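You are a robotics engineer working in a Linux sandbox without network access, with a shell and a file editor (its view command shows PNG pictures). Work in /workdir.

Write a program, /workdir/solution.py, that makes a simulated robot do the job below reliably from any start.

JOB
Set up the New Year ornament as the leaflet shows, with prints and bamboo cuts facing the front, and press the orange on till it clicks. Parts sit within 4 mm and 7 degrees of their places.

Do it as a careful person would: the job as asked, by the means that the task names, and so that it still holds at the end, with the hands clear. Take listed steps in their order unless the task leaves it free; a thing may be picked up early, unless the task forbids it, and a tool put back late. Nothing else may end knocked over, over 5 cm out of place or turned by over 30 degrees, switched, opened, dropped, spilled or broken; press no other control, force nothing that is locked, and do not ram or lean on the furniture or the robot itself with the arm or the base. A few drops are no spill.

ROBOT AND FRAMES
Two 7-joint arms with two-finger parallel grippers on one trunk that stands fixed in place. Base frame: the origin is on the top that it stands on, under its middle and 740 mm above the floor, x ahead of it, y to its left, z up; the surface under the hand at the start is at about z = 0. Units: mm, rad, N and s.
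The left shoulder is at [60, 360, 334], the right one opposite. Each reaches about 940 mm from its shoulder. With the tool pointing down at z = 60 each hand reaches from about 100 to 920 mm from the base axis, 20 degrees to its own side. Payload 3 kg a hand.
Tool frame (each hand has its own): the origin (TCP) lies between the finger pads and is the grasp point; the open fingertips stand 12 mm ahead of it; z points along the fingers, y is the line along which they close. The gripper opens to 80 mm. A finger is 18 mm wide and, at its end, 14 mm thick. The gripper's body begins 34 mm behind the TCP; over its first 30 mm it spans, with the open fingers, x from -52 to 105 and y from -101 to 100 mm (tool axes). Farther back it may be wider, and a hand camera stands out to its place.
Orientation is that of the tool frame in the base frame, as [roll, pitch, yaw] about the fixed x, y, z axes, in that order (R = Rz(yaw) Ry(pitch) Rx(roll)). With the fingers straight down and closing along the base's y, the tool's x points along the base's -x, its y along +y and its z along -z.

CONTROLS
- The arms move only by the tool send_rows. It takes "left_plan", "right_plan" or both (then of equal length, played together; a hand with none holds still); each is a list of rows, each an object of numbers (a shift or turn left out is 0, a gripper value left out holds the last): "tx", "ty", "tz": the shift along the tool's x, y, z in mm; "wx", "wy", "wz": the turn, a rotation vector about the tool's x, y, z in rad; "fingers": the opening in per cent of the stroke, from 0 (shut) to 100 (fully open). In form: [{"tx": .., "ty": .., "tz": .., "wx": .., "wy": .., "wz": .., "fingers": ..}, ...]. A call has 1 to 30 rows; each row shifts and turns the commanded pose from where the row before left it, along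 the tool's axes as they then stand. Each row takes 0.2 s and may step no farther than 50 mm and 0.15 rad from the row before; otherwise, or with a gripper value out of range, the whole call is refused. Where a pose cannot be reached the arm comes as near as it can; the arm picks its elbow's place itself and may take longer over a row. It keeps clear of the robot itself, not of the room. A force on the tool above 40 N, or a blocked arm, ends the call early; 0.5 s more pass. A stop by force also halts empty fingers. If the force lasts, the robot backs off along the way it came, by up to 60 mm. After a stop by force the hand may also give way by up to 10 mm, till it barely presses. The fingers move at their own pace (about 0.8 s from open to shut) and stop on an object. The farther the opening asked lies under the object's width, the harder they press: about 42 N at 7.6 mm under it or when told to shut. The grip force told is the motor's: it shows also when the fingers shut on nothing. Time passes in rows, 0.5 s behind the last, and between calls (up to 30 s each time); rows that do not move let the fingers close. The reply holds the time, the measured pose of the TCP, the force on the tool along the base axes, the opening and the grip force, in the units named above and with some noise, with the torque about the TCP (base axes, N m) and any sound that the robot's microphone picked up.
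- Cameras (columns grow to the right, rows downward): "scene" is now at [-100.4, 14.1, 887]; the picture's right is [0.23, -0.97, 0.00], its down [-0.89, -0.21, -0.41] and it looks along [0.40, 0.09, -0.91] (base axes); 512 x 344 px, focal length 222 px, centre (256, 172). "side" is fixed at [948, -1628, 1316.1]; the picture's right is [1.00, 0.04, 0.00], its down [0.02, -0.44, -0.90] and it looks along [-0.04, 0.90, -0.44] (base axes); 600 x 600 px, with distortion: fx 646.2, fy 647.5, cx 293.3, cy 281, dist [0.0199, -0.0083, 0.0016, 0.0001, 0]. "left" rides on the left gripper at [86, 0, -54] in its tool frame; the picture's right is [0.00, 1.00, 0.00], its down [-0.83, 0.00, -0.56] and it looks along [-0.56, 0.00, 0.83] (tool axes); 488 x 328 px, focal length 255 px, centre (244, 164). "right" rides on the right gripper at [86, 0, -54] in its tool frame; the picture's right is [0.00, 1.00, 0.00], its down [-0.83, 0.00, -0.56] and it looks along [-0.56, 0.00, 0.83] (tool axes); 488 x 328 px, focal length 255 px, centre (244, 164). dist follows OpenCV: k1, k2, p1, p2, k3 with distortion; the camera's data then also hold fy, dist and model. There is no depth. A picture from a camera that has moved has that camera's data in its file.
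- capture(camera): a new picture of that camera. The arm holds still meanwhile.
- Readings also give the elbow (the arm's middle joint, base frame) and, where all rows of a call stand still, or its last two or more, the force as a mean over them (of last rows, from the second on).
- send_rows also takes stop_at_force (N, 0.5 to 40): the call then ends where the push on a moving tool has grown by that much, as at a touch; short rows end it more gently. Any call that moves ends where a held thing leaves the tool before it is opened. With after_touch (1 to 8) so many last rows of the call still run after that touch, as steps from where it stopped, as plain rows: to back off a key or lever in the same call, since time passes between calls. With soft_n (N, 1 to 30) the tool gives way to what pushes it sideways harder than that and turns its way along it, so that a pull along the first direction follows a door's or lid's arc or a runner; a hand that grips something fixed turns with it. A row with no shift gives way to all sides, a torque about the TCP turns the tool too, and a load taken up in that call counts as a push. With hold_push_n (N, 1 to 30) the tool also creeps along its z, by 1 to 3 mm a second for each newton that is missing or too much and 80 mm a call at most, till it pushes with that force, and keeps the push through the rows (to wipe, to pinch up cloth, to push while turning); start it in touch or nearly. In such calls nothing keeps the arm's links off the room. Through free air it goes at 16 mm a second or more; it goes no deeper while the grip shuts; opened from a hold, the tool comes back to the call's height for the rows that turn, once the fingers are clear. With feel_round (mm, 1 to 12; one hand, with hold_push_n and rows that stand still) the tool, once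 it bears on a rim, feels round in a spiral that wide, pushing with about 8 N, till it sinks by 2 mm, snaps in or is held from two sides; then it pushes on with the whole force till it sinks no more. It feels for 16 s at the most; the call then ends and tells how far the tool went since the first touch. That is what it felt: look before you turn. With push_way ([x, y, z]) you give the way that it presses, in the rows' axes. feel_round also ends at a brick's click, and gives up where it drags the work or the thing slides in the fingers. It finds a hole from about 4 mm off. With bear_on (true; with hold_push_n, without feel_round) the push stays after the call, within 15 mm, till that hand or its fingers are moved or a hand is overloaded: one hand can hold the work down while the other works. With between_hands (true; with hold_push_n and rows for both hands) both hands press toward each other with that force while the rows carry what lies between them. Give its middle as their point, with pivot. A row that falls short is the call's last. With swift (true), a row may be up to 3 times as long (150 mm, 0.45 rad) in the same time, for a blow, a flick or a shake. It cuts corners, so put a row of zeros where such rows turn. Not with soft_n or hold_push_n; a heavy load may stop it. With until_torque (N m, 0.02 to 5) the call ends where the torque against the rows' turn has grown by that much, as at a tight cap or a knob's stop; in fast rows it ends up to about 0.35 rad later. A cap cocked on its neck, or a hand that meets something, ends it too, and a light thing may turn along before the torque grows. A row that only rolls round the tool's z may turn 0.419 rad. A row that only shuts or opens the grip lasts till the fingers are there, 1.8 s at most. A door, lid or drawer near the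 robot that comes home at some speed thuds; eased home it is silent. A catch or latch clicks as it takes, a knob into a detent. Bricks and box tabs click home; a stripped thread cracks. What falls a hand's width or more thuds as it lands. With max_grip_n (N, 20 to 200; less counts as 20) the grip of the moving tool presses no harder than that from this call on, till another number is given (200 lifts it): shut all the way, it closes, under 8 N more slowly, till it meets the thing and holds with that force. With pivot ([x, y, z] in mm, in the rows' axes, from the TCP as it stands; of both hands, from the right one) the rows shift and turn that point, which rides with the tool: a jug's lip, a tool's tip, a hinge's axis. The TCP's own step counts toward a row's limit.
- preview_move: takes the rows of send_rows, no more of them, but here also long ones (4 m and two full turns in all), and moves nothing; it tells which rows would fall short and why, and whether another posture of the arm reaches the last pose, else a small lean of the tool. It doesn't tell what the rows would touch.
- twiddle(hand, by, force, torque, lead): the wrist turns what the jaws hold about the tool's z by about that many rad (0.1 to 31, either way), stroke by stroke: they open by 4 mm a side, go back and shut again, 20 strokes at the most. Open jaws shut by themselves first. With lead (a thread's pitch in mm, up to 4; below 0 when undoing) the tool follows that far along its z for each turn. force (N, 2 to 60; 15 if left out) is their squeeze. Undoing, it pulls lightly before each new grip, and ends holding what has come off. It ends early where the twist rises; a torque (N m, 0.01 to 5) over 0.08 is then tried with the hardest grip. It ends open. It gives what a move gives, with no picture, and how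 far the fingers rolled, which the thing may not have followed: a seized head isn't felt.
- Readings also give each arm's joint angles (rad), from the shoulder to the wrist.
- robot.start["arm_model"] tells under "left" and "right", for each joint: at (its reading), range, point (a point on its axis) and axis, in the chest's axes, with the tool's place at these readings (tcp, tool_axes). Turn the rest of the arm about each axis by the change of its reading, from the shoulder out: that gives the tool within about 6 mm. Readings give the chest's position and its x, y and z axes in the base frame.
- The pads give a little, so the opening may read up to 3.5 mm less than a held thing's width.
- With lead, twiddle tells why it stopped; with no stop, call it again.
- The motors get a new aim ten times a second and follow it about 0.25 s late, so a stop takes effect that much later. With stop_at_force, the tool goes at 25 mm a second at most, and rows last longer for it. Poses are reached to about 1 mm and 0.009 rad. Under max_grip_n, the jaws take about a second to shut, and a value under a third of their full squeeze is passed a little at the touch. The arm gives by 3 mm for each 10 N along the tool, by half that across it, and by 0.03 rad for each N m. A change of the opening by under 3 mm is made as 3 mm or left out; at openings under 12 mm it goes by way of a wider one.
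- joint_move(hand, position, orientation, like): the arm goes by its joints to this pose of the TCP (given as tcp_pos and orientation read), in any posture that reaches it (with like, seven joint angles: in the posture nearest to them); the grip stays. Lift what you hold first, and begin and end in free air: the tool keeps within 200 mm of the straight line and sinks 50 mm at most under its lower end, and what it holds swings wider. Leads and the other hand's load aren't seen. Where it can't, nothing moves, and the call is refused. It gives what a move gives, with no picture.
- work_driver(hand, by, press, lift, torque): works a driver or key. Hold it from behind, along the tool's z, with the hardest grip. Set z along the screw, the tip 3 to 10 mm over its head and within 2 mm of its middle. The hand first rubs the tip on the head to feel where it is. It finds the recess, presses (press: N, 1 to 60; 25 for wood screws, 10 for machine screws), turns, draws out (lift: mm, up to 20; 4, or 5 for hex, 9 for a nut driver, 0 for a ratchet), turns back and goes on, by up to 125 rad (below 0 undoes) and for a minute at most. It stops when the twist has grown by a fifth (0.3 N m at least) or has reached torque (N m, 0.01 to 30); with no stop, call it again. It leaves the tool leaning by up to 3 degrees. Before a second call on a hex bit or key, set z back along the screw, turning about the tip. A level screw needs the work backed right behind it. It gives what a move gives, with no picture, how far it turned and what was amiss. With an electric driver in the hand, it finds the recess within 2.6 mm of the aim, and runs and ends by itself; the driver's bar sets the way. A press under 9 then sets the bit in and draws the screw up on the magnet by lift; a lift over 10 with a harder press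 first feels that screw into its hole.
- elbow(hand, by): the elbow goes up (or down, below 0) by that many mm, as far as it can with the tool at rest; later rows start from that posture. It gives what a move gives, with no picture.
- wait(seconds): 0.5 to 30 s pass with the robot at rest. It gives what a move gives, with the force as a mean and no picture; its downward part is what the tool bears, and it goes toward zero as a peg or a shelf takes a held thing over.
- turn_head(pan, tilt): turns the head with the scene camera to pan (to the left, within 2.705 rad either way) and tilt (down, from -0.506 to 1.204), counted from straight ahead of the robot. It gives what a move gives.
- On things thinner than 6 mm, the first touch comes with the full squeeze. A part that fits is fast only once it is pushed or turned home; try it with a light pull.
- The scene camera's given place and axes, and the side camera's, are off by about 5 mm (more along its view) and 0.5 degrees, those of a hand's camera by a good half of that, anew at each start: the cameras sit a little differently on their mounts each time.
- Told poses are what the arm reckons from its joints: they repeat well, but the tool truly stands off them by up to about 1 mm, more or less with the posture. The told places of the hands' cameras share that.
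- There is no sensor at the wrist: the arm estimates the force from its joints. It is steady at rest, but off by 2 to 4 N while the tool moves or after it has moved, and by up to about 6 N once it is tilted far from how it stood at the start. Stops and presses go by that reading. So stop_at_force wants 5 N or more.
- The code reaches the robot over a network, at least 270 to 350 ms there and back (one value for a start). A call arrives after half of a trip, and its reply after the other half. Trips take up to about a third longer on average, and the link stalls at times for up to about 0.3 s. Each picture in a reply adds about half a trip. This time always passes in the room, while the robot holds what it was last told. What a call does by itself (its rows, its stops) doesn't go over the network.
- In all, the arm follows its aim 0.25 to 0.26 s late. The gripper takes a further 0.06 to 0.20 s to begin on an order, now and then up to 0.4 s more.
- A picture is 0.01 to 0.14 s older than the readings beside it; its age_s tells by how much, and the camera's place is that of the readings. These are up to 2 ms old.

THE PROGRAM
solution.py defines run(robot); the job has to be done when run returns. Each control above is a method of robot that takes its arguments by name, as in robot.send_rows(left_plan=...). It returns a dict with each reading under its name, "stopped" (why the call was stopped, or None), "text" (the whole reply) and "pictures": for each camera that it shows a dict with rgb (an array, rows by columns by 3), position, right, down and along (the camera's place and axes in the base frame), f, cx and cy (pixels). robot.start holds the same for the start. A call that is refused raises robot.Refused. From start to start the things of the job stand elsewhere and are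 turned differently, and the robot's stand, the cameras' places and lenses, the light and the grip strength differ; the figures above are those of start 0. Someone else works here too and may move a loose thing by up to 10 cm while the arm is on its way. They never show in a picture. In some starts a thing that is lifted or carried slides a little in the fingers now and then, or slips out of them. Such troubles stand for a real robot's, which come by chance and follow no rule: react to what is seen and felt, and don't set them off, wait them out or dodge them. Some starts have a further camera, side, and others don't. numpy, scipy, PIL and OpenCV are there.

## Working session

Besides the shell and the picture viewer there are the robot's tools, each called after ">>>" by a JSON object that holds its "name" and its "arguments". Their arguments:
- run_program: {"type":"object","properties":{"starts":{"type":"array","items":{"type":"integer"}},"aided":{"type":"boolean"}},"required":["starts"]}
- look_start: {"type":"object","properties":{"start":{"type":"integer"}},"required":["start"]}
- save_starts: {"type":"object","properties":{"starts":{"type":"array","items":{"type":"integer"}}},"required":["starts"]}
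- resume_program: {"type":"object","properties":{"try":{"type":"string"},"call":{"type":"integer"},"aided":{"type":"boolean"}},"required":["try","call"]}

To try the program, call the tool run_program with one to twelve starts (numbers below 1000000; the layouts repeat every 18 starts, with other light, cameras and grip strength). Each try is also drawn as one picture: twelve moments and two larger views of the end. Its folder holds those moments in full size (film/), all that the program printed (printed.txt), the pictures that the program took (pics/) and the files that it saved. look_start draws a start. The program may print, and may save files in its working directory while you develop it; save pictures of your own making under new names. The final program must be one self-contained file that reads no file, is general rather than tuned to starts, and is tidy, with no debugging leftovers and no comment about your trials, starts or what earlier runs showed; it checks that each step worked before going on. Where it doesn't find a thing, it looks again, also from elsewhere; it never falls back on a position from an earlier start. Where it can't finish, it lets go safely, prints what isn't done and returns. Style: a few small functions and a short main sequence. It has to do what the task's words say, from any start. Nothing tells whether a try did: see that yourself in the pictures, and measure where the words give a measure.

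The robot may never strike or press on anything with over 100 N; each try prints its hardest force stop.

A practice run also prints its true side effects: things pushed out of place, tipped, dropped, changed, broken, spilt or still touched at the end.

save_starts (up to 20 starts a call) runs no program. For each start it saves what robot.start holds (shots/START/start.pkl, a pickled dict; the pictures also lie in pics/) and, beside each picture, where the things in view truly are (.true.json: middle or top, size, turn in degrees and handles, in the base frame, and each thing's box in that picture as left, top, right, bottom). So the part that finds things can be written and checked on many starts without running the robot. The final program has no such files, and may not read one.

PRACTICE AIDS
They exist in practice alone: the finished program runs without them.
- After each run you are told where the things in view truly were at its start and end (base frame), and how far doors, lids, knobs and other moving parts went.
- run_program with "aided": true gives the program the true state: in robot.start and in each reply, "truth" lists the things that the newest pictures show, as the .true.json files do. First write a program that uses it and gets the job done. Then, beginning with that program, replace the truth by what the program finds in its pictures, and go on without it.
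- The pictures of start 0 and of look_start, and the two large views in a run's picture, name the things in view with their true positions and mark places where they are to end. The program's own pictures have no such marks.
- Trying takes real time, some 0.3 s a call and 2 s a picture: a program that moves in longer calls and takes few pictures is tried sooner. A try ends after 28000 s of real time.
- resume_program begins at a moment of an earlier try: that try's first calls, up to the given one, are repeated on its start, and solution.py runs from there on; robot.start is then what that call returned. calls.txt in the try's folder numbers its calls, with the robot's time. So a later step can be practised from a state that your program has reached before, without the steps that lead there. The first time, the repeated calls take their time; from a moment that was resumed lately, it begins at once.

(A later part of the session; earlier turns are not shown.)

>>> {"name": "run_program", "arguments": {"starts": [0], "aided": true}}

```text
start 0: the program ran to its end; ended at 161 s after 94 calls; force stops 0; side effects: none; picture: runs/014_start0/film.png
truly, at the start (base frame, mm): lacquer board middle [237.0, 103.0, 16.0], turned 134.0 degrees; offering stand foot middle [373.0, 465.0, 22.0], turned -117.0 degrees; offering tray middle [219.0, 346.0, 15.0], turned 119.0 degrees; large mochi middle [464.0, 295.0, 17.0], turned -24.0 degrees; straw tub middle [586.0, -82.0, 17.0], turned -31.0 degrees; bamboo bundle middle [274.0, -147.0, 50.0], turned -79.0 degrees; straw tub middle [298.0, -339.0, 17.0], turned -119.0 degrees; bamboo bundle middle [233.0, -220.0, 50.0], turned -162.0 degrees; sake barrel middle [577.0, -204.0, 18.0], turned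 145.0 degrees; gold screen middle [486.0, -228.0, 71.0], turned -87.0 degrees; red fan middle [423.0, -181.0, 61.0], turned -87.0 degrees; greeting plaque middle [429.0, -291.0, 41.0], turned -87.0 degrees; toy orange middle [440.0, 376.0, 12.0], turned -154.0 degrees; leaflet middle [677.0, 204.0, 133.0], turned -102.0 degrees; ornament holder middle [456.0, -230.0, 14.0], turned -87.0 degrees
truly, at the end (base frame, mm): lacquer board middle [237.0, 103.0, 16.0], turned 134.0 degrees; offering stand foot middle [373.0, 465.0, 22.0], turned -117.0 degrees; offering tray middle [219.0, 346.0, 15.0], turned 119.0 degrees; large mochi middle [464.0, 295.0, 17.0], turned -24.0 degrees; straw tub middle [586.0, -82.0, 17.0], turned -31.0 degrees; bamboo bundle middle [274.0, -147.0, 50.0], turned -79.0 degrees; straw tub middle [298.0, -339.0, 17.0], turned -119.0 degrees; bamboo bundle middle [233.0, -220.0, 50.0], turned -162.0 degrees; sake barrel middle [577.0, -204.0, 18.0], turned 145.0 degrees; gold screen middle [486.0, -228.0, 71.0], turned -87.0 degrees; red fan middle [423.0, -181.0, 61.0], turned -87.0 degrees; greeting plaque middle [429.0, -291.0, 41.0], turned -87.0 degrees; toy orange middle [440.0, 376.0, 12.0], turned -154.0 degrees
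overview 36.021759033203125 [array([173.45221 , 151.89334 , 113.284904], dtype=float32), array([182.4719 , 159.16934, 117.60397], dtype=float32)]
18 16 161.1
```

```bash
cd /workdir && ls && cat build.py && cat src/a_base.py && cat src/b_shape.py
```

```text
__pycache__
build.py
calib.py
dev_survey.py
devlib.py
dims.py
kin.py
lay.py
m1.py
m2.py
measure.py
mont.py
old
ortho.py
pics
runs
shots
solution.py
src
start0
t1.py
t2.py
t3.py
"""python build.py [dev.py ...]: joins src/*.py (and any dev files) into solution.py"""
import glob,sys
parts=[open(f).read().strip('\n') for f in sorted(glob.glob('/workdir/src/*.py'))+sys.argv[1:]]
open('/workdir/solution.py','w').write('\n\n\n'.join(parts)+'\n')
"""Sets up the New Year ornament.

Every thing is known as a small mesh. The hands' cameras find the meshes by colour and fit them by their
edges. One hand carries a part while the other hand's camera watches it go into its place.
Lengths are in mm and angles in rad; a pose is a 4 x 4 matrix, and the front of a thing is its -y.
"""
import itertools

import cv2
import numpy as np
from scipy.sparse.csgraph import dijkstra
from scipy.spatial.transform import Rotation

DEG = np.pi / 180
X, Y, Z = np.eye(3)
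DICE = np.random.default_rng(0)


class Trouble(Exception):
    """A step did not work out."""


# ---------------------------------------------------------------- poses

def frame(axes, origin):
    """Poses from rotation matrices and origins."""
    T = np.zeros(np.broadcast_shapes(np.shape(axes)[:-2], np.shape(origin)[:-1]) + (4, 4))
    T[..., :3, :3], T[..., :3, 3], T[..., 3, 3] = axes, origin, 1
    return T


def spin(axis, angle):
    """Rotation matrices about a unit axis."""
    K, angle = np.cross(np.eye(3), axis), np.asarray(angle)[..., None, None]
    return np.eye(3) + np.sin(angle) * K + (1 - np.cos(angle)) * (K @ K)


def pose(shift=(0, 0, 0), turn=(0, 0, 0)):
    return frame(Rotation.from_rotvec(turn).as_matrix(), shift)


def flat(x=0, y=0, z=0, yaw=0):
    return frame(spin(Z, yaw), np.stack(np.broadcast_arrays(x, y, z), -1))


def inv(T):
    axes = np.swapaxes(T[..., :3, :3], -1, -2)
    return frame(axes, -(axes @ T[..., :3, 3:])[..., 0])


def apply(T, points):
    """The points (or one point) as carried by each pose."""
    if np.ndim(points) == 1:
        return T[..., :3, :3] @ points + T[..., :3, 3]
    return points @ np.swapaxes(T[..., :3, :3], -1, -2) + T[..., None, :3, 3]


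def twist(T):
    """Shift and rotation vector of a pose."""
    return np.r_[T[:3, 3], Rotation.from_matrix(T[:3, :3]).as_rotvec()]


def apart(A, B):
    """Distance and angle between two poses."""
    return norm(twist(inv(A) @ B).reshape(2, 3))


def yaw_of(T):
    return np.arctan2(T[1, 0] - T[0, 1], T[0, 0] + T[1, 1])


def dot(a, b):
    return np.einsum('...k,...k->...', a, b)


def norm(v):
    return np.sqrt(dot(v, v))


def unit(v):
    return v / np.maximum(norm(v), 1e-9)[..., None]


def grid(*values):
    """All combinations of the values, a row each."""
    return np.array(list(itertools.product(*values)), float)
# ---------------------------------------------------------------- meshes and blocks

def circle(r, n=32):
    a = np.arange(n) * 2 * np.pi / n
    return r * np.c_[np.cos(a), np.sin(a)]


def arc(r, half_angle, n=13):
    """Points on a circle, left and right of its top."""
    a = np.linspace(half_angle, -half_angle, n)
    return r * np.c_[np.sin(a), np.cos(a)]


def rect(a, b):
    return np.array([[a, -b], [a, b], [-a, b], [-a, -b]], float)


def octagon(half, cut):
    corner = np.array([[half, half - cut], [half - cut, half]])
    return np.vstack([corner @ spin(Z, k * np.pi / 2)[:2, :2].T for k in range(4)])


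def loft(*rows, at=np.eye(4)):
    """A skin over rows of (outline, height, colour up to the next outline), running out, up and in."""
    points = np.array([np.c_[line, np.broadcast_to(z, len(line))] for line, z, _ in rows])
    return apply(at, points), np.array([colour for _, _, colour in rows[:-1]], float)


def lathe(*rows, at=np.eye(4), n=32):
    return loft(*[(circle(r, n), z, colour) for r, z, colour in rows], at=at)


def slab(line, low, high, side, top=None, at=np.eye(4)):
    top, hub = top or side, line * 0 + line.mean(0)
    return loft((hub, low, side), (line, low, side), (line, high, top), (hub, high, top), at=at)


def tube(outer, inner, low, high, side, top, inside, at=np.eye(4)):
    return loft((outer, low, side), (outer, high, top), (inner, high, inside), (inner, low, top), (outer, low, top),
                at=at)


def cast(faces, rays):
    """The nearest triangle along each ray from the origin, and 1 / its depth (0 for a miss)."""
    if not len(faces):
        return np.zeros(len(rays), int), np.zeros(len(rays))
    solve = np.linalg.inv(faces).transpose(2, 0, 1).astype(np.float32)
    a, b, c = rays.astype(np.float32) @ solve.transpose(0, 2, 1)
    nearness = (a + b + c) * (np.minimum(np.minimum(a, b), c) >= 0)
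    return nearness.argmax(1), nearness.max(1)


class Shape:
    """Coloured triangles, the edges that may show in a picture, and dots spread over the surface."""
    SIDES = unit(np.delete(grid(*[(-1, 0, 1)] * 3), 13, 0))

    def __init__(self, *skins):
        faces, colours, ends, sides, marked = [], [], [], [], []
        for points, colour in skins:
            ahead = np.roll(points, -1, 1)
            normal = unit(np.cross(ahead[1:] - points[:-1], points[1:] - ahead[:-1]))
            for corners in ((points[:-1], ahead[:-1], ahead[1:]), (points[:-1], ahead[1:], points[1:])):
                faces.append(np.stack(corners, 2).reshape(-1, 3, 3))
                colours.append(np.repeat(colour, points.shape[1], 0))
            change = np.r_[True, (colour[1:] != colour[:-1]).any(1), True]
            padded = np.concatenate([normal[:1], normal, normal[-1:]])
            ends += [np.stack([points, ahead], 2), np.stack([points[:-1], points[1:]], 2)]
            sides += [np.stack([padded[:-1], padded[1:]], 2), np.stack([np.roll(normal, 1, 1), normal], 2)]
            marked += [np.repeat(change, points.shape[1]), np.zeros(normal[..., 0].size, bool)]
        faces, colours = np.concatenate(faces), np.concatenate(colours)
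        span = np.cross(faces[:, 1] - faces[:, 0], faces[:, 2] - faces[:, 0]) / 2
        real = norm(span) > 1e-6
        self.faces, self.colours, self.normals = faces[real], colours[real], unit(span[real])
        self.ends, self.sides = (np.concatenate([a.reshape(-1, 2, 3) for a in part]) for part in (ends, sides))
        self.marked = np.concatenate(marked) | (dot(self.sides[:, 0], self.sides[:, 1]) < 0.75)
        self.corners = np.unique(self.faces.reshape(-1, 3).round(1), axis=0)
        self.middle = (self.corners.min(0) + self.corners.max(0)) / 2
        self.radius = norm(self.corners - self.middle).max()
        self.scatter(norm(span[real]))

    def scatter(self, areas, n=900):
        """Spreads the dots, and notes the area that each shows towards each of SIDES."""
        which = DICE.permutation(np.searchsorted(np.cumsum(areas), (np.arange(n) + 0.5) / n * areas.sum()))
        self.dots = np.einsum('nc,nck->nk', DICE.dirichlet([1, 1, 1], n), self.faces[which])
        self.dot_colours, self.shown = self.colours[which], np.zeros((len(self.SIDES), n))
        for side, shown in zip(self.SIDES, self.shown):
            eye = self.middle + 6 * self.radius * side
            faces, rays, facing = self.faces - eye, self.dots - eye, self.normals[which] @ side
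            nearness = cast(faces[dot(self.normals, faces[:, 0]) < -1e-3], rays)[1]
            shown[:] = np.maximum(facing, 0) * (nearness < 1 + 0.05 / norm(rays)) * areas.sum() / n


def block(a, b, low, high, at=np.eye(4), corner=0, wall=1000):
    """Something to keep clear of: a box of half sizes a and b, perhaps with round corners or hollow."""
    return at @ flat(z=(low + high) / 2), np.array([a, b, (high - low) / 2]), corner, wall


def drum(r, low, high, at=np.eye(4)):
    return block(r, r, low, high, at, corner=r)


def clearance(spheres, blocks, floor=0, far=50):
    """Least distance of each set of balls from the blocks and a level floor, up to `far`."""
    centres, radii = spheres.reshape(-1, 4)[:, :3], spheres.reshape(-1, 4)[:, 3]
    least = np.minimum(centres[:, 2] - radii - floor, far)
    low = np.flatnonzero(centres[:, 2] - radii < far + max((T[2, 3] + abs(T[2, :3]) @ h for T, h, _, _ in blocks)))
    for T, half, corner, wall in blocks:
        near = low[norm(centres[low] - T[:3, 3]) - radii[low] < norm(half) + far]
        x, y, z = (abs((centres[near] - T[:3, 3]) @ T[:3, :3]) - half + [corner, corner, 0]).T
        side = np.where((x > 0) & (y > 0), np.hypot(x, y), np.maximum(x, y)) - corner
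        side = np.maximum(side, -side - wall)
        distance = np.where((side > 0) & (z > 0), np.hypot(side, z), np.maximum(side, z))
        least[near] = np.minimum(least[near], distance - radii[near])
    return least.reshape(spheres.shape[:-1]).min(-1)
```

```bash
cd /workdir && cat src/c_parts.py && cat src/d_vision.py
```

```text
# ---------------------------------------------------------------- the things

TABLE = (190, 165, 125)
BLACK, INK, GOLD, BRASS = (55, 55, 57), (36, 33, 31), (215, 165, 60), (80, 58, 18)
WOOD, DIM_WOOD, DARK_WOOD, FLOOR = (185, 160, 112), (140, 115, 75), (75, 60, 38), (140, 120, 80)
WHITE, DIM_WHITE, PAPER, CARD = (205, 203, 200), (165, 162, 155), (165, 162, 155), (140, 140, 135)
RED, DARK_RED, ORANGE, LEAF_GOLD = (155, 38, 38), (100, 25, 25), (205, 105, 30), (165, 122, 38)
STRAW, DIM_STRAW, ROPE, BROWN = (170, 140, 70), (125, 98, 48), (45, 35, 22), (130, 85, 40)
CREAM, DIM_CREAM, BEECH, DIM_BEECH = (195, 190, 162), (150, 140, 112), (165, 135, 95), (130, 100, 65)
GREEN, PINE, CUT, PITH = (55, 110, 42), (26, 50, 28), (200, 195, 155), (150, 140, 92)
UPRIGHT = pose(turn=(np.pi / 2, 0, 0))
DOWN = np.diag([-1.0, 1.0, -1.0, 1.0])
LEAN = pose((0, -96, 0), (62.3 * DEG, 0, 0))
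POLES = ((0, 6, 91.5), (-5.3, -3, 73.5), (5.3, -3, 59.5))
ALL_ROUND, ACROSS, ALONG = range(0, 360, 15), (0, 180), (90, 270)


class Kind:
    """A mesh, its blocks, and its holds: (point, width, headings of the hand, dislike).

    `period` is the turn after which it looks the same; 0 for a round thing."""

    def __init__(self, name, skins, blocks, holds=(), period=360):
        self.name, self.shape, self.blocks, self.holds, self.period = name, Shape(*skins), blocks, holds, period


def clips(y, low, high, side, top):
    return [slab(rect(10, 1.7), low, high, side, top, flat(x, y + k)) for x in (-60, 60) for k in (-4.8, 4.8)]


def bun(radii, heights, peg):
    rows = [(r, z, DIM_WHITE if z < 0.6 * heights[-1] else DIM_WHITE) for r, z in zip(radii, heights)]
    return lathe((7, 0, DIM_WHITE), *rows, (peg[0], heights[-1], DIM_WHITE), (*peg, DIM_WHITE), (0, peg[1], None), n=40)


def pole(x, y, z):
    outer, inner = circle(5.2, 16), circle(3.3, 16)
    return loft((outer, 27, GREEN), (outer, z + 1.6 * outer[:, 1], CUT), (inner, z + 1.6 * inner[:, 1], PITH),
                (inner * 0, z, PITH), at=flat(x, y))


def hold_on_poles(heading):
    across = spin(Z, heading * DEG)[:, 1]
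    offsets = np.array(POLES) @ across
    return 56 * Z + across * (offsets.max() + offsets.min()) / 2, np.ptp(offsets) + 10.4, [heading], heading % 60 / 60


BOARD = Kind('board', [
    slab(rect(138, 82), 0, 14, INK, BLACK), slab(octagon(22.8, 5), 14, 21, INK, BLACK), *clips(70, 14, 31, BRASS, GOLD),
    *[tube(circle(r + 2), circle(r), 14, 22, BRASS, GOLD, BRASS, flat(x, y))
      for x, y, r in ((-100, 18, 19), (100, 18, 19), (80, -50, 17))],
    tube(rect(16.5, 6), rect(14.4, 3.9), 14, 26, BRASS, GOLD, BRASS, flat(-80, -52)),
    *[slab(rect(2.5, 6.4), 14, 29, BRASS, GOLD, flat(x, 70)) for x in (-103.5, 103.5)]],
    [block(138, 82, 0, 22), block(106, 7, 0, 32, flat(0, 70)), block(17, 6, 0, 27, flat(-80, -52))])
HOLDER = Kind('holder', [
    slab(rect(130, 45), 0, 8, DIM_BEECH, BEECH), *clips(30, 8, 28, DIM_BEECH, BEECH),
    tube(rect(9.5, 5.5), rect(7.3, 3.4), 8, 26, DIM_BEECH, BEECH, DARK_WOOD, flat(-50, -30)),
    tube(rect(16.5, 6), rect(14.4, 3.9), 8, 22, DIM_BEECH, BEECH, DARK_WOOD, flat(60, -30))],
    [block(130, 45, 0, 28)])
LEAFLET = Kind('leaflet', [
    slab(rect(210, 148.5) + [0, 148.5], -1.5, 0, CARD, PAPER, LEAN), slab(rect(210, 96), 0, 1.5, CARD)],
    [block(215, 152, -60, 6, LEAN @ flat(0, 148.5)), block(215, 60, 0, 170, flat(0, 45))])
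FOOT = Kind('foot', [tube(octagon(27, 7.6), octagon(24, 6), 0, 44, DIM_WOOD, WOOD, DARK_WOOD)],
            [block(27, 27, 0, 44, corner=8)], [((0, 0, 30), 54, ACROSS + ALONG, 0)], period=90)
SCREEN = Kind('screen', [
    slab(rect(100, 2), 0, 125, INK), slab(rect(97.6, 60) + [0, 62.5], 0, 2.2, LEAF_GOLD, at=UPRIGHT),
    slab(circle(12.4, 16) + [64.3, 102.5], 2, 2.4, RED, at=UPRIGHT)],
    [block(100, 2, 0, 125)], [((0, 0, 106), 4, ACROSS, 0)])
TRAY = Kind('tray', [
    loft((octagon(0, 0), 8, DIM_WOOD), (octagon(50, 16), 8, DIM_WOOD), (octagon(50, 16), 25, WOOD),
         (octagon(47, 14.2), 25, DARK_WOOD), (octagon(47, 14.2), 11, FLOOR), (octagon(0, 0), 11, FLOOR)),
    slab(octagon(22.8, 5), 0, 8, DARK_WOOD), lathe((45, 11.3, RED), (38, 11.3, WHITE), (0, 11.3, WHITE), n=4),
    slab(circle(6, 16), 11, 21.5, DIM_WOOD, WOOD, flat(0, -5)),
    tube(rect(9.5, 5.5), rect(7.35, 3.45), 11, 29, DARK_RED, RED, INK, flat(0, 38))],
    [block(50, 50, 8, 25, corner=22, wall=3), block(50, 50, 8, 11, corner=22), drum(6, 0, 21.5, flat(0, -5)),
     block(9.5, 5.5, 11, 29, flat(0, 38))],
    [((0, -5, 24.5), 12, ALL_ROUND, 0.5), ((0, -48.5, 24.5), 3, ACROSS, 0),
     ((-48.5, 0, 24.5), 3, ALONG, 0), ((48.5, 0, 24.5), 3, ALONG, 0)])
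LARGE = Kind('large mochi', [bun((22, 26, 28.5, 29, 28.2, 26.2, 22.5, 14), (0, 2.6, 6.5, 12, 17, 21, 24, 26), (4.8, 34))],
             [block(29, 29, 0, 26, corner=29), drum(5, 0, 34)], [((0, 0, 20), 58, ALL_ROUND, 0)], period=0)
FAN = Kind('fan', [
    slab(np.vstack([[0, 40], arc(56, 58 * DEG) + [0, 50]]), -1.5, 1.5, RED, at=UPRIGHT), slab(rect(5.9, 2), 0, 50, INK),
    slab(circle(11, 16) + [0, 89], 1, 1.7, LEAF_GOLD, at=UPRIGHT)],
    [block(6, 2, 0, 60), block(30, 1.5, 55, 106), block(48, 1.5, 68, 96)], [((0, 0, 88), 3, ACROSS, 0)])
SMALL = Kind('small mochi', [bun((17.3, 20.5, 22.5, 23, 22, 20.5, 17.4, 11), (0, 2.2, 5.5, 10, 14.3, 17.6, 20.2, 22), (3.5, 29))],
             [drum(23, 0, 22), drum(4, 0, 29)], [((0, 0, 17), 46, ALL_ROUND, 0)], period=0)
FRUIT = Kind('orange', [lathe(*[(r, z, ORANGE) for r, z in zip((4, 7, 11, 14, 15.5, 15, 13, 9, 3, 0),
                                                                (0, 0, 2.5, 6, 11, 16, 20, 23, 24.7, 24.7))])],
             [drum(15, 0, 25)], [((0, 0, 16.5), 30, ALL_ROUND, 0)], period=0)
TUB = Kind('tub', [lathe((0, 0, DIM_STRAW), (17, 0, DIM_STRAW), (17.3, 11, ROPE), (17.3, 14, DIM_STRAW), (17.3, 24, ROPE),
                         (17.3, 27, DIM_STRAW), (17, 34, STRAW), (13.8, 34, DARK_WOOD), (12.8, 4, ROPE), (0, 4, ROPE))],
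           [drum(17, 0, 34)], [((0, 0, 26), 34, ALL_ROUND, 0)], period=0)
BAMBOO = Kind('bamboo', [slab(circle(11.5), 0, 27, PINE), *[pole(*p) for p in POLES]],
              [drum(11.5, 0, 36), *[drum(5.2, 0, z + 8, flat(x, y)) for x, y, z in POLES]],
              [hold_on_poles(heading) for heading in range(0, 360, 30)])
BARREL = Kind('barrel', [
    lathe((0, 0, DIM_CREAM), (14.3, 0, DIM_CREAM), (15.9, 10, BROWN), (15.9, 11.8, DIM_CREAM), (16.2, 21, DIM_CREAM),
          (15.5, 32.7, BROWN), (15.5, 34.7, DIM_CREAM), (15, 36, CREAM), (0, 36, CREAM)),
    loft(*[(-np.vstack([arc(16.4, 37 * DEG, 9), arc(15, 37 * DEG, 9)[::-1]]), z, RED) for z in (11.8, 32.4)])],
    [drum(16, 0, 36)], [((0, 0, 26), 32, ALL_ROUND, 0)])
PLAQUE = Kind('plaque', [slab(rect(13, 2.5), 0, 66, DIM_WOOD, WOOD)], [block(13, 2.5, 0, 66)],
              [((0, 0, 52), 26, ALONG, 0), ((0, 0, 52), 5, ACROSS, 0)])


class Node:
    """A pose within a parent's; a fit to pictures may adjust it."""

    def __init__(self, T=np.eye(4), parent=None):
        self.T, self.parent = T, parent

    def chain(self):
        return (self.parent.chain() if self.parent else []) + [self]

    def world(self):
        return self.parent.world() @ self.T if self.parent else self.T

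    def attach(self, parent, T=None):
        """Hands it to another parent, at the given pose in the base frame or where it is."""
        T = self.world() if T is None else T
        self.parent, self.T = parent, inv(parent.world()) @ T if parent else T


class Thing(Node):
    def __init__(self, kind, T=np.eye(4), parent=None):
        super().__init__(T, parent)
        self.kind, self.shape, self.name = kind, kind.shape, kind.name

    def blocks(self):
        return [(self.world() @ T, *rest) for T, *rest in self.kind.blocks]
# ---------------------------------------------------------------- pictures

def tint(rgb):
    """Brightness and two hues, in units of their usual scatter."""
    return np.log(np.maximum(rgb, 0) + 14) @ np.float32([[1.2, 9, -4], [1.2, -9, -4], [1.2, 0, 8]])


def agreement(a, b):
    """Log likelihood that two tints are of one colour."""
    return np.maximum(-dot(a - b, a - b) / 2, -4)


class Shot:
    """A picture from a hand's camera, with the robot's balls as they then stood."""

    def __init__(self, arm, picture, robot_balls):
        self.arm, self.stance, self.balls = arm, arm.stance, robot_balls
        self.f, self.centre = picture['f'], np.array([picture['cx'], picture['cy']]) - 0.5
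        self.image = cv2.GaussianBlur(picture['rgb'].astype(np.float32), (0, 0), 0.5)
        self.size = np.array(self.image.shape[1::-1])

    def balance(self, table_colour):
        """Scales the colours so that the table looks the same in every camera and light."""
        self.image *= np.float32(TABLE) / table_colour
        self.tint = tint(self.image)

    def camera(self):
        return self.stance.T @ self.arm.mount.T

    def view(self, thing):
        return inv(self.camera()) @ thing.world()

    def pixels(self, points):
        return points[..., :2] / np.maximum(points[..., 2:], 1) * self.f + self.centre

    def rays(self, pixels):
        return np.c_[(pixels - self.centre) / self.f, np.ones(len(pixels))]

    def within(self, pixels):
        return ((pixels > 3) & (pixels < self.size - 4)).all(-1)

    def trace(self, rays, things):
        """Depth and colour of what each ray meets; NaN where the colour is not known."""
        camera, along = self.camera(), unit(rays)
        depth = -camera[2, 3] / np.minimum(rays @ camera[2, :3], -1e-3)
        spot = apply(camera, rays * depth[:, None])
        colour = np.where(on_table(spot)[:, None], TABLE, np.nan)
        for thing in things:
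            view, shape = self.view(thing), thing.shape
            near = np.flatnonzero(norm(np.cross(along, apply(view, shape.middle))) < shape.radius)
            if len(near):
                faces = apply(view, shape.faces.reshape(-1, 3)).reshape(-1, 3, 3)
                front = np.flatnonzero(dot(shape.normals @ view[:3, :3].T, faces[:, 0]) < -1e-3)
                which, nearness = cast(faces[front], rays[near])
                hit = nearness * depth[near] > 1
                depth[near[hit]], colour[near[hit]] = 1 / nearness[hit], shape.colours[front[which[hit]]]
        spheres = carried(inv(camera), self.balls)
        spheres = spheres[(norm(spheres[:, :3]) > spheres[:, 3] + 30) & (spheres[:, 2] > 0)].astype(np.float32)
        ahead = along.astype(np.float32) @ spheres[:, :3].T
        inside = (spheres[:, 3] + 1.5) ** 2 - dot(spheres[:, :3], spheres[:, :3]) + ahead ** 2
        robot = np.where((inside > 0) & (ahead > 0), ahead - np.sqrt(abs(inside)), np.inf).min(1) * along[:, 2]
        colour[robot < depth] = np.nan
        return np.minimum(depth, robot), colour

    def outline(self, thing, things):
        """Points on the edges that a thing should show, their directions, and the colour steps across them."""
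        view, shape = self.view(thing), thing.shape
        ends = apply(view, shape.ends.reshape(-1, 3)).reshape(-1, 2, 3)
        facing = dot(shape.sides @ view[:3, :3].T, ends.mean(1)[:, None]) < 0
        edges = np.flatnonzero(facing.any(1) & shape.marked | (facing[:, 0] != facing[:, 1]))
        lengths = norm(ends[edges, 1] - ends[edges, 0]) / np.maximum(ends[edges, :, 2].mean(1), 80) * self.f
        run, step = np.r_[0, np.cumsum(lengths)], max(2, lengths.sum() / 1200)
        marks = np.arange(step / 2, run[-1], step)
        k = np.searchsorted(run, marks) - 1
        first, way = shape.ends[edges[k], 0], np.diff(shape.ends[edges[k]], axis=1)[:, 0]
        points, way = first + way * ((marks - run[k]) / lengths[k])[:, None], unit(way)
        seen, pixels, normals = self.project(thing, points, way)
        keep = self.within(pixels) & (seen[:, 2] > 25)
        points, way, seen, pixels, normals = (a[keep] for a in (points, way, seen, pixels, normals))
        depth, colour = self.trace(self.rays(np.vstack([pixels + k * normals for k in (0, -0.7, 0.7)])), things)
        keep, (_, before, after) = np.split(depth, 3)[0] > seen[:, 2] - 0.6, np.split(colour, 3)
        return points[keep], way[keep], (after - before)[keep]

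    def project(self, thing, points, way):
        """Edge points in the camera's frame, their pixels, and the edges' normals in the picture."""
        view = self.view(thing)
        seen, pixels = apply(view, points), self.pixels(apply(view, points))
        return seen, pixels, unit(self.pixels(apply(view, points + 0.1 * way)) - pixels) @ [[0, -1], [1, 0]]

    def seek(self, pixels, normals, steps, reach):
        """How far along each normal the picture has the expected edge, and how clearly (0 to 1)."""
        s, rows = np.arange(-np.ceil(reach) - 1, np.ceil(reach) + 1.1, 0.5), np.arange(len(pixels))
        line, side = pixels[:, None] + normals[:, None] * s[:, None], (normals @ [[0, 1], [-1, 0]])[:, None]
        profile = sum(cv2.remap(self.image, np.float32(line + k * side), None, cv2.INTER_CUBIC) for k in (-1, 0, 1)) / 3
        slope, s = profile[:, 2:] - profile[:, :-2], s[2:-2]
        answer = np.where(norm(steps)[:, None] > 45, dot(slope, unit(steps)[:, None]), norm(slope))
        left, middle, right = answer[:, :-2], answer[:, 1:-1], answer[:, 2:]
        peaks = np.where((middle >= left) & (middle > right), middle, 0) * np.exp(-(s / reach) ** 2 / 2)
        best = peaks.argmax(1)
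        a, b, c, strength = left[rows, best], middle[rows, best], right[rows, best], peaks[rows, best]
        offset = s[best] + np.clip((a - c) / np.minimum(a - 2 * b + c, -1e-6), -1, 1) / 4
        return offset, np.clip(strength / 25, 0, 1) * (strength > 4)

    def set_backdrop(self, things):
        """Notes for each pixel how near the known things are, and how well they explain its colour."""
        columns, rows = self.size // 4
        depth, colour = self.trace(self.rays(grid(range(rows), range(columns))[:, ::-1] * 4 + 1.5), things)
        self.depth, colour = (cv2.resize(np.float32(a).reshape(rows, columns, -1), tuple(self.size.tolist()),
                                         interpolation=cv2.INTER_NEAREST) for a in (depth, colour))
        lit, shaded = (agreement(self.tint, tint(colour * np.float32(k))) for k in (1, 0.65))
        self.explained = np.nan_to_num(np.maximum(lit, shaded - 0.5), nan=-0.5)

    def likeness(self, shape, poses, dots):
        """For each pose, how much better the shape explains the colours than the backdrop, and its area in view."""
        views = np.float32(inv(self.camera()) @ poses)
        score, area = np.zeros((2, len(poses)))
        middle = apply(views, shape.middle)
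        which = np.flatnonzero((abs(middle[:, :2]) < middle[:, 2:] * self.size / 2 / self.f + shape.radius).all(1))
        for part in np.array_split(which, len(which) * dots // 200000 + 1):
            shown = shape.shown[((inv(views[part])[:, :3, 3] - shape.middle) @ shape.SIDES.T).argmax(1), :dots]
            points = apply(views[part], np.float32(shape.dots[:dots]))
            pixels = self.pixels(points)
            u, v = np.moveaxis(np.clip(pixels + 0.5, 0, self.size - 1).astype(int), -1, 0)
            weight = shown * self.within(pixels) * (points[..., 2] < self.depth[v, u] + 6) * (points[..., 2] > 25)
            weight *= self.f / np.maximum(points[..., 2], 100) * len(shape.dots) / dots
            gain = agreement(self.tint[v, u], tint(np.float32(shape.dot_colours[:dots]))) - self.explained[v, u]
            score[part], area[part] = (weight * gain).sum(1), weight.sum(1)
        return score, area


def on_table(points):
    return (points[..., 0] > -40) & (points[..., 0] < 780) & (abs(points[..., 1]) < 760)


def leeway(shift, turn, lift=None, tilt=None):
    """How far a fit may move a node (one sigma, in mm and degrees), along and about its own axes."""
    lift, tilt = lift or shift, tilt or turn
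    return np.array([shift, shift, lift, tilt * DEG, tilt * DEG, turn * DEG])


def fit(shots, subjects, things, loose, reaches=(4, 3, 2, 1.5, 1.5)):
    """Adjusts the loose nodes (node: leeway) till the subjects' edges lie on those in the pictures."""
    nodes, outlines = list(loose), {}
    before, sigma = [inv(node.T) for node in nodes], np.concatenate(list(loose.values()))
    for turn, reach in enumerate(reaches):
        slopes, offsets, weights = [np.zeros((0, len(sigma)))], [[]], [[]]
        for shot, thing in itertools.product(shots, subjects):
            if turn == 0 or reaches[turn - 1] > 3:
                outlines[shot, thing] = shot.outline(thing, things)
            points, way, steps = outlines[shot, thing]
            if not len(points):
                continue
            seen, pixels, normals = shot.project(thing, points, way)
            offset, weight = shot.seek(pixels, normals, steps, reach)
            pull = np.c_[normals, -dot(normals, seen[:, :2]) / seen[:, 2]] * shot.f / seen[:, 2:]
            slope = np.zeros((len(points), len(nodes), 6))
            for sign, chain in ((1, thing.chain()), (-1, (shot.stance, shot.arm.mount))):
                T = inv(shot.camera())
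                for node in chain:
                    T = T @ node.T
                    if node in loose:
                        levers = np.cross(seen - T[:3, 3], pull)
                        slope[:, nodes.index(node)] += sign * np.c_[pull @ T[:3, :3], levers @ T[:3, :3]]
            slopes.append(slope.reshape(len(points), -1))
            offsets.append(offset)
            weights.append(weight)
        J, offset, weight = map(np.concatenate, (slopes, offsets, weights))
        moved, change = np.concatenate([twist(T @ node.T) for T, node in zip(before, nodes)]), np.zeros(len(sigma))
        for scale in reach / np.array([1.5, 2, 3, 4, 4]):
            W = J.T * weight / (1 + ((offset - J @ change) / scale) ** 2)
            change = np.linalg.solve(W @ J + np.diag(sigma ** -2), W @ offset - moved / sigma ** 2)
        for node, step in zip(nodes, change.reshape(-1, 2, 3)):
            node.T = node.T @ pose(*step)


def support(shots, subjects, things):
    """The share of the subjects' strong edges that the pictures show within a pixel, and their number."""
    found = expected = 0
    for shot, thing in itertools.product(shots, subjects):
        points, way, steps = shot.outline(thing, things)
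        strong = norm(steps) > 45
        if strong.any():
            _, pixels, normals = shot.project(thing, points[strong], way[strong])
            offset, weight = shot.seek(pixels, normals, steps[strong], 1.5)
            found, expected = found + ((abs(offset) < 1) & (weight > 0.2)).sum(), expected + strong.sum()
    return found / max(expected, 1), expected
```

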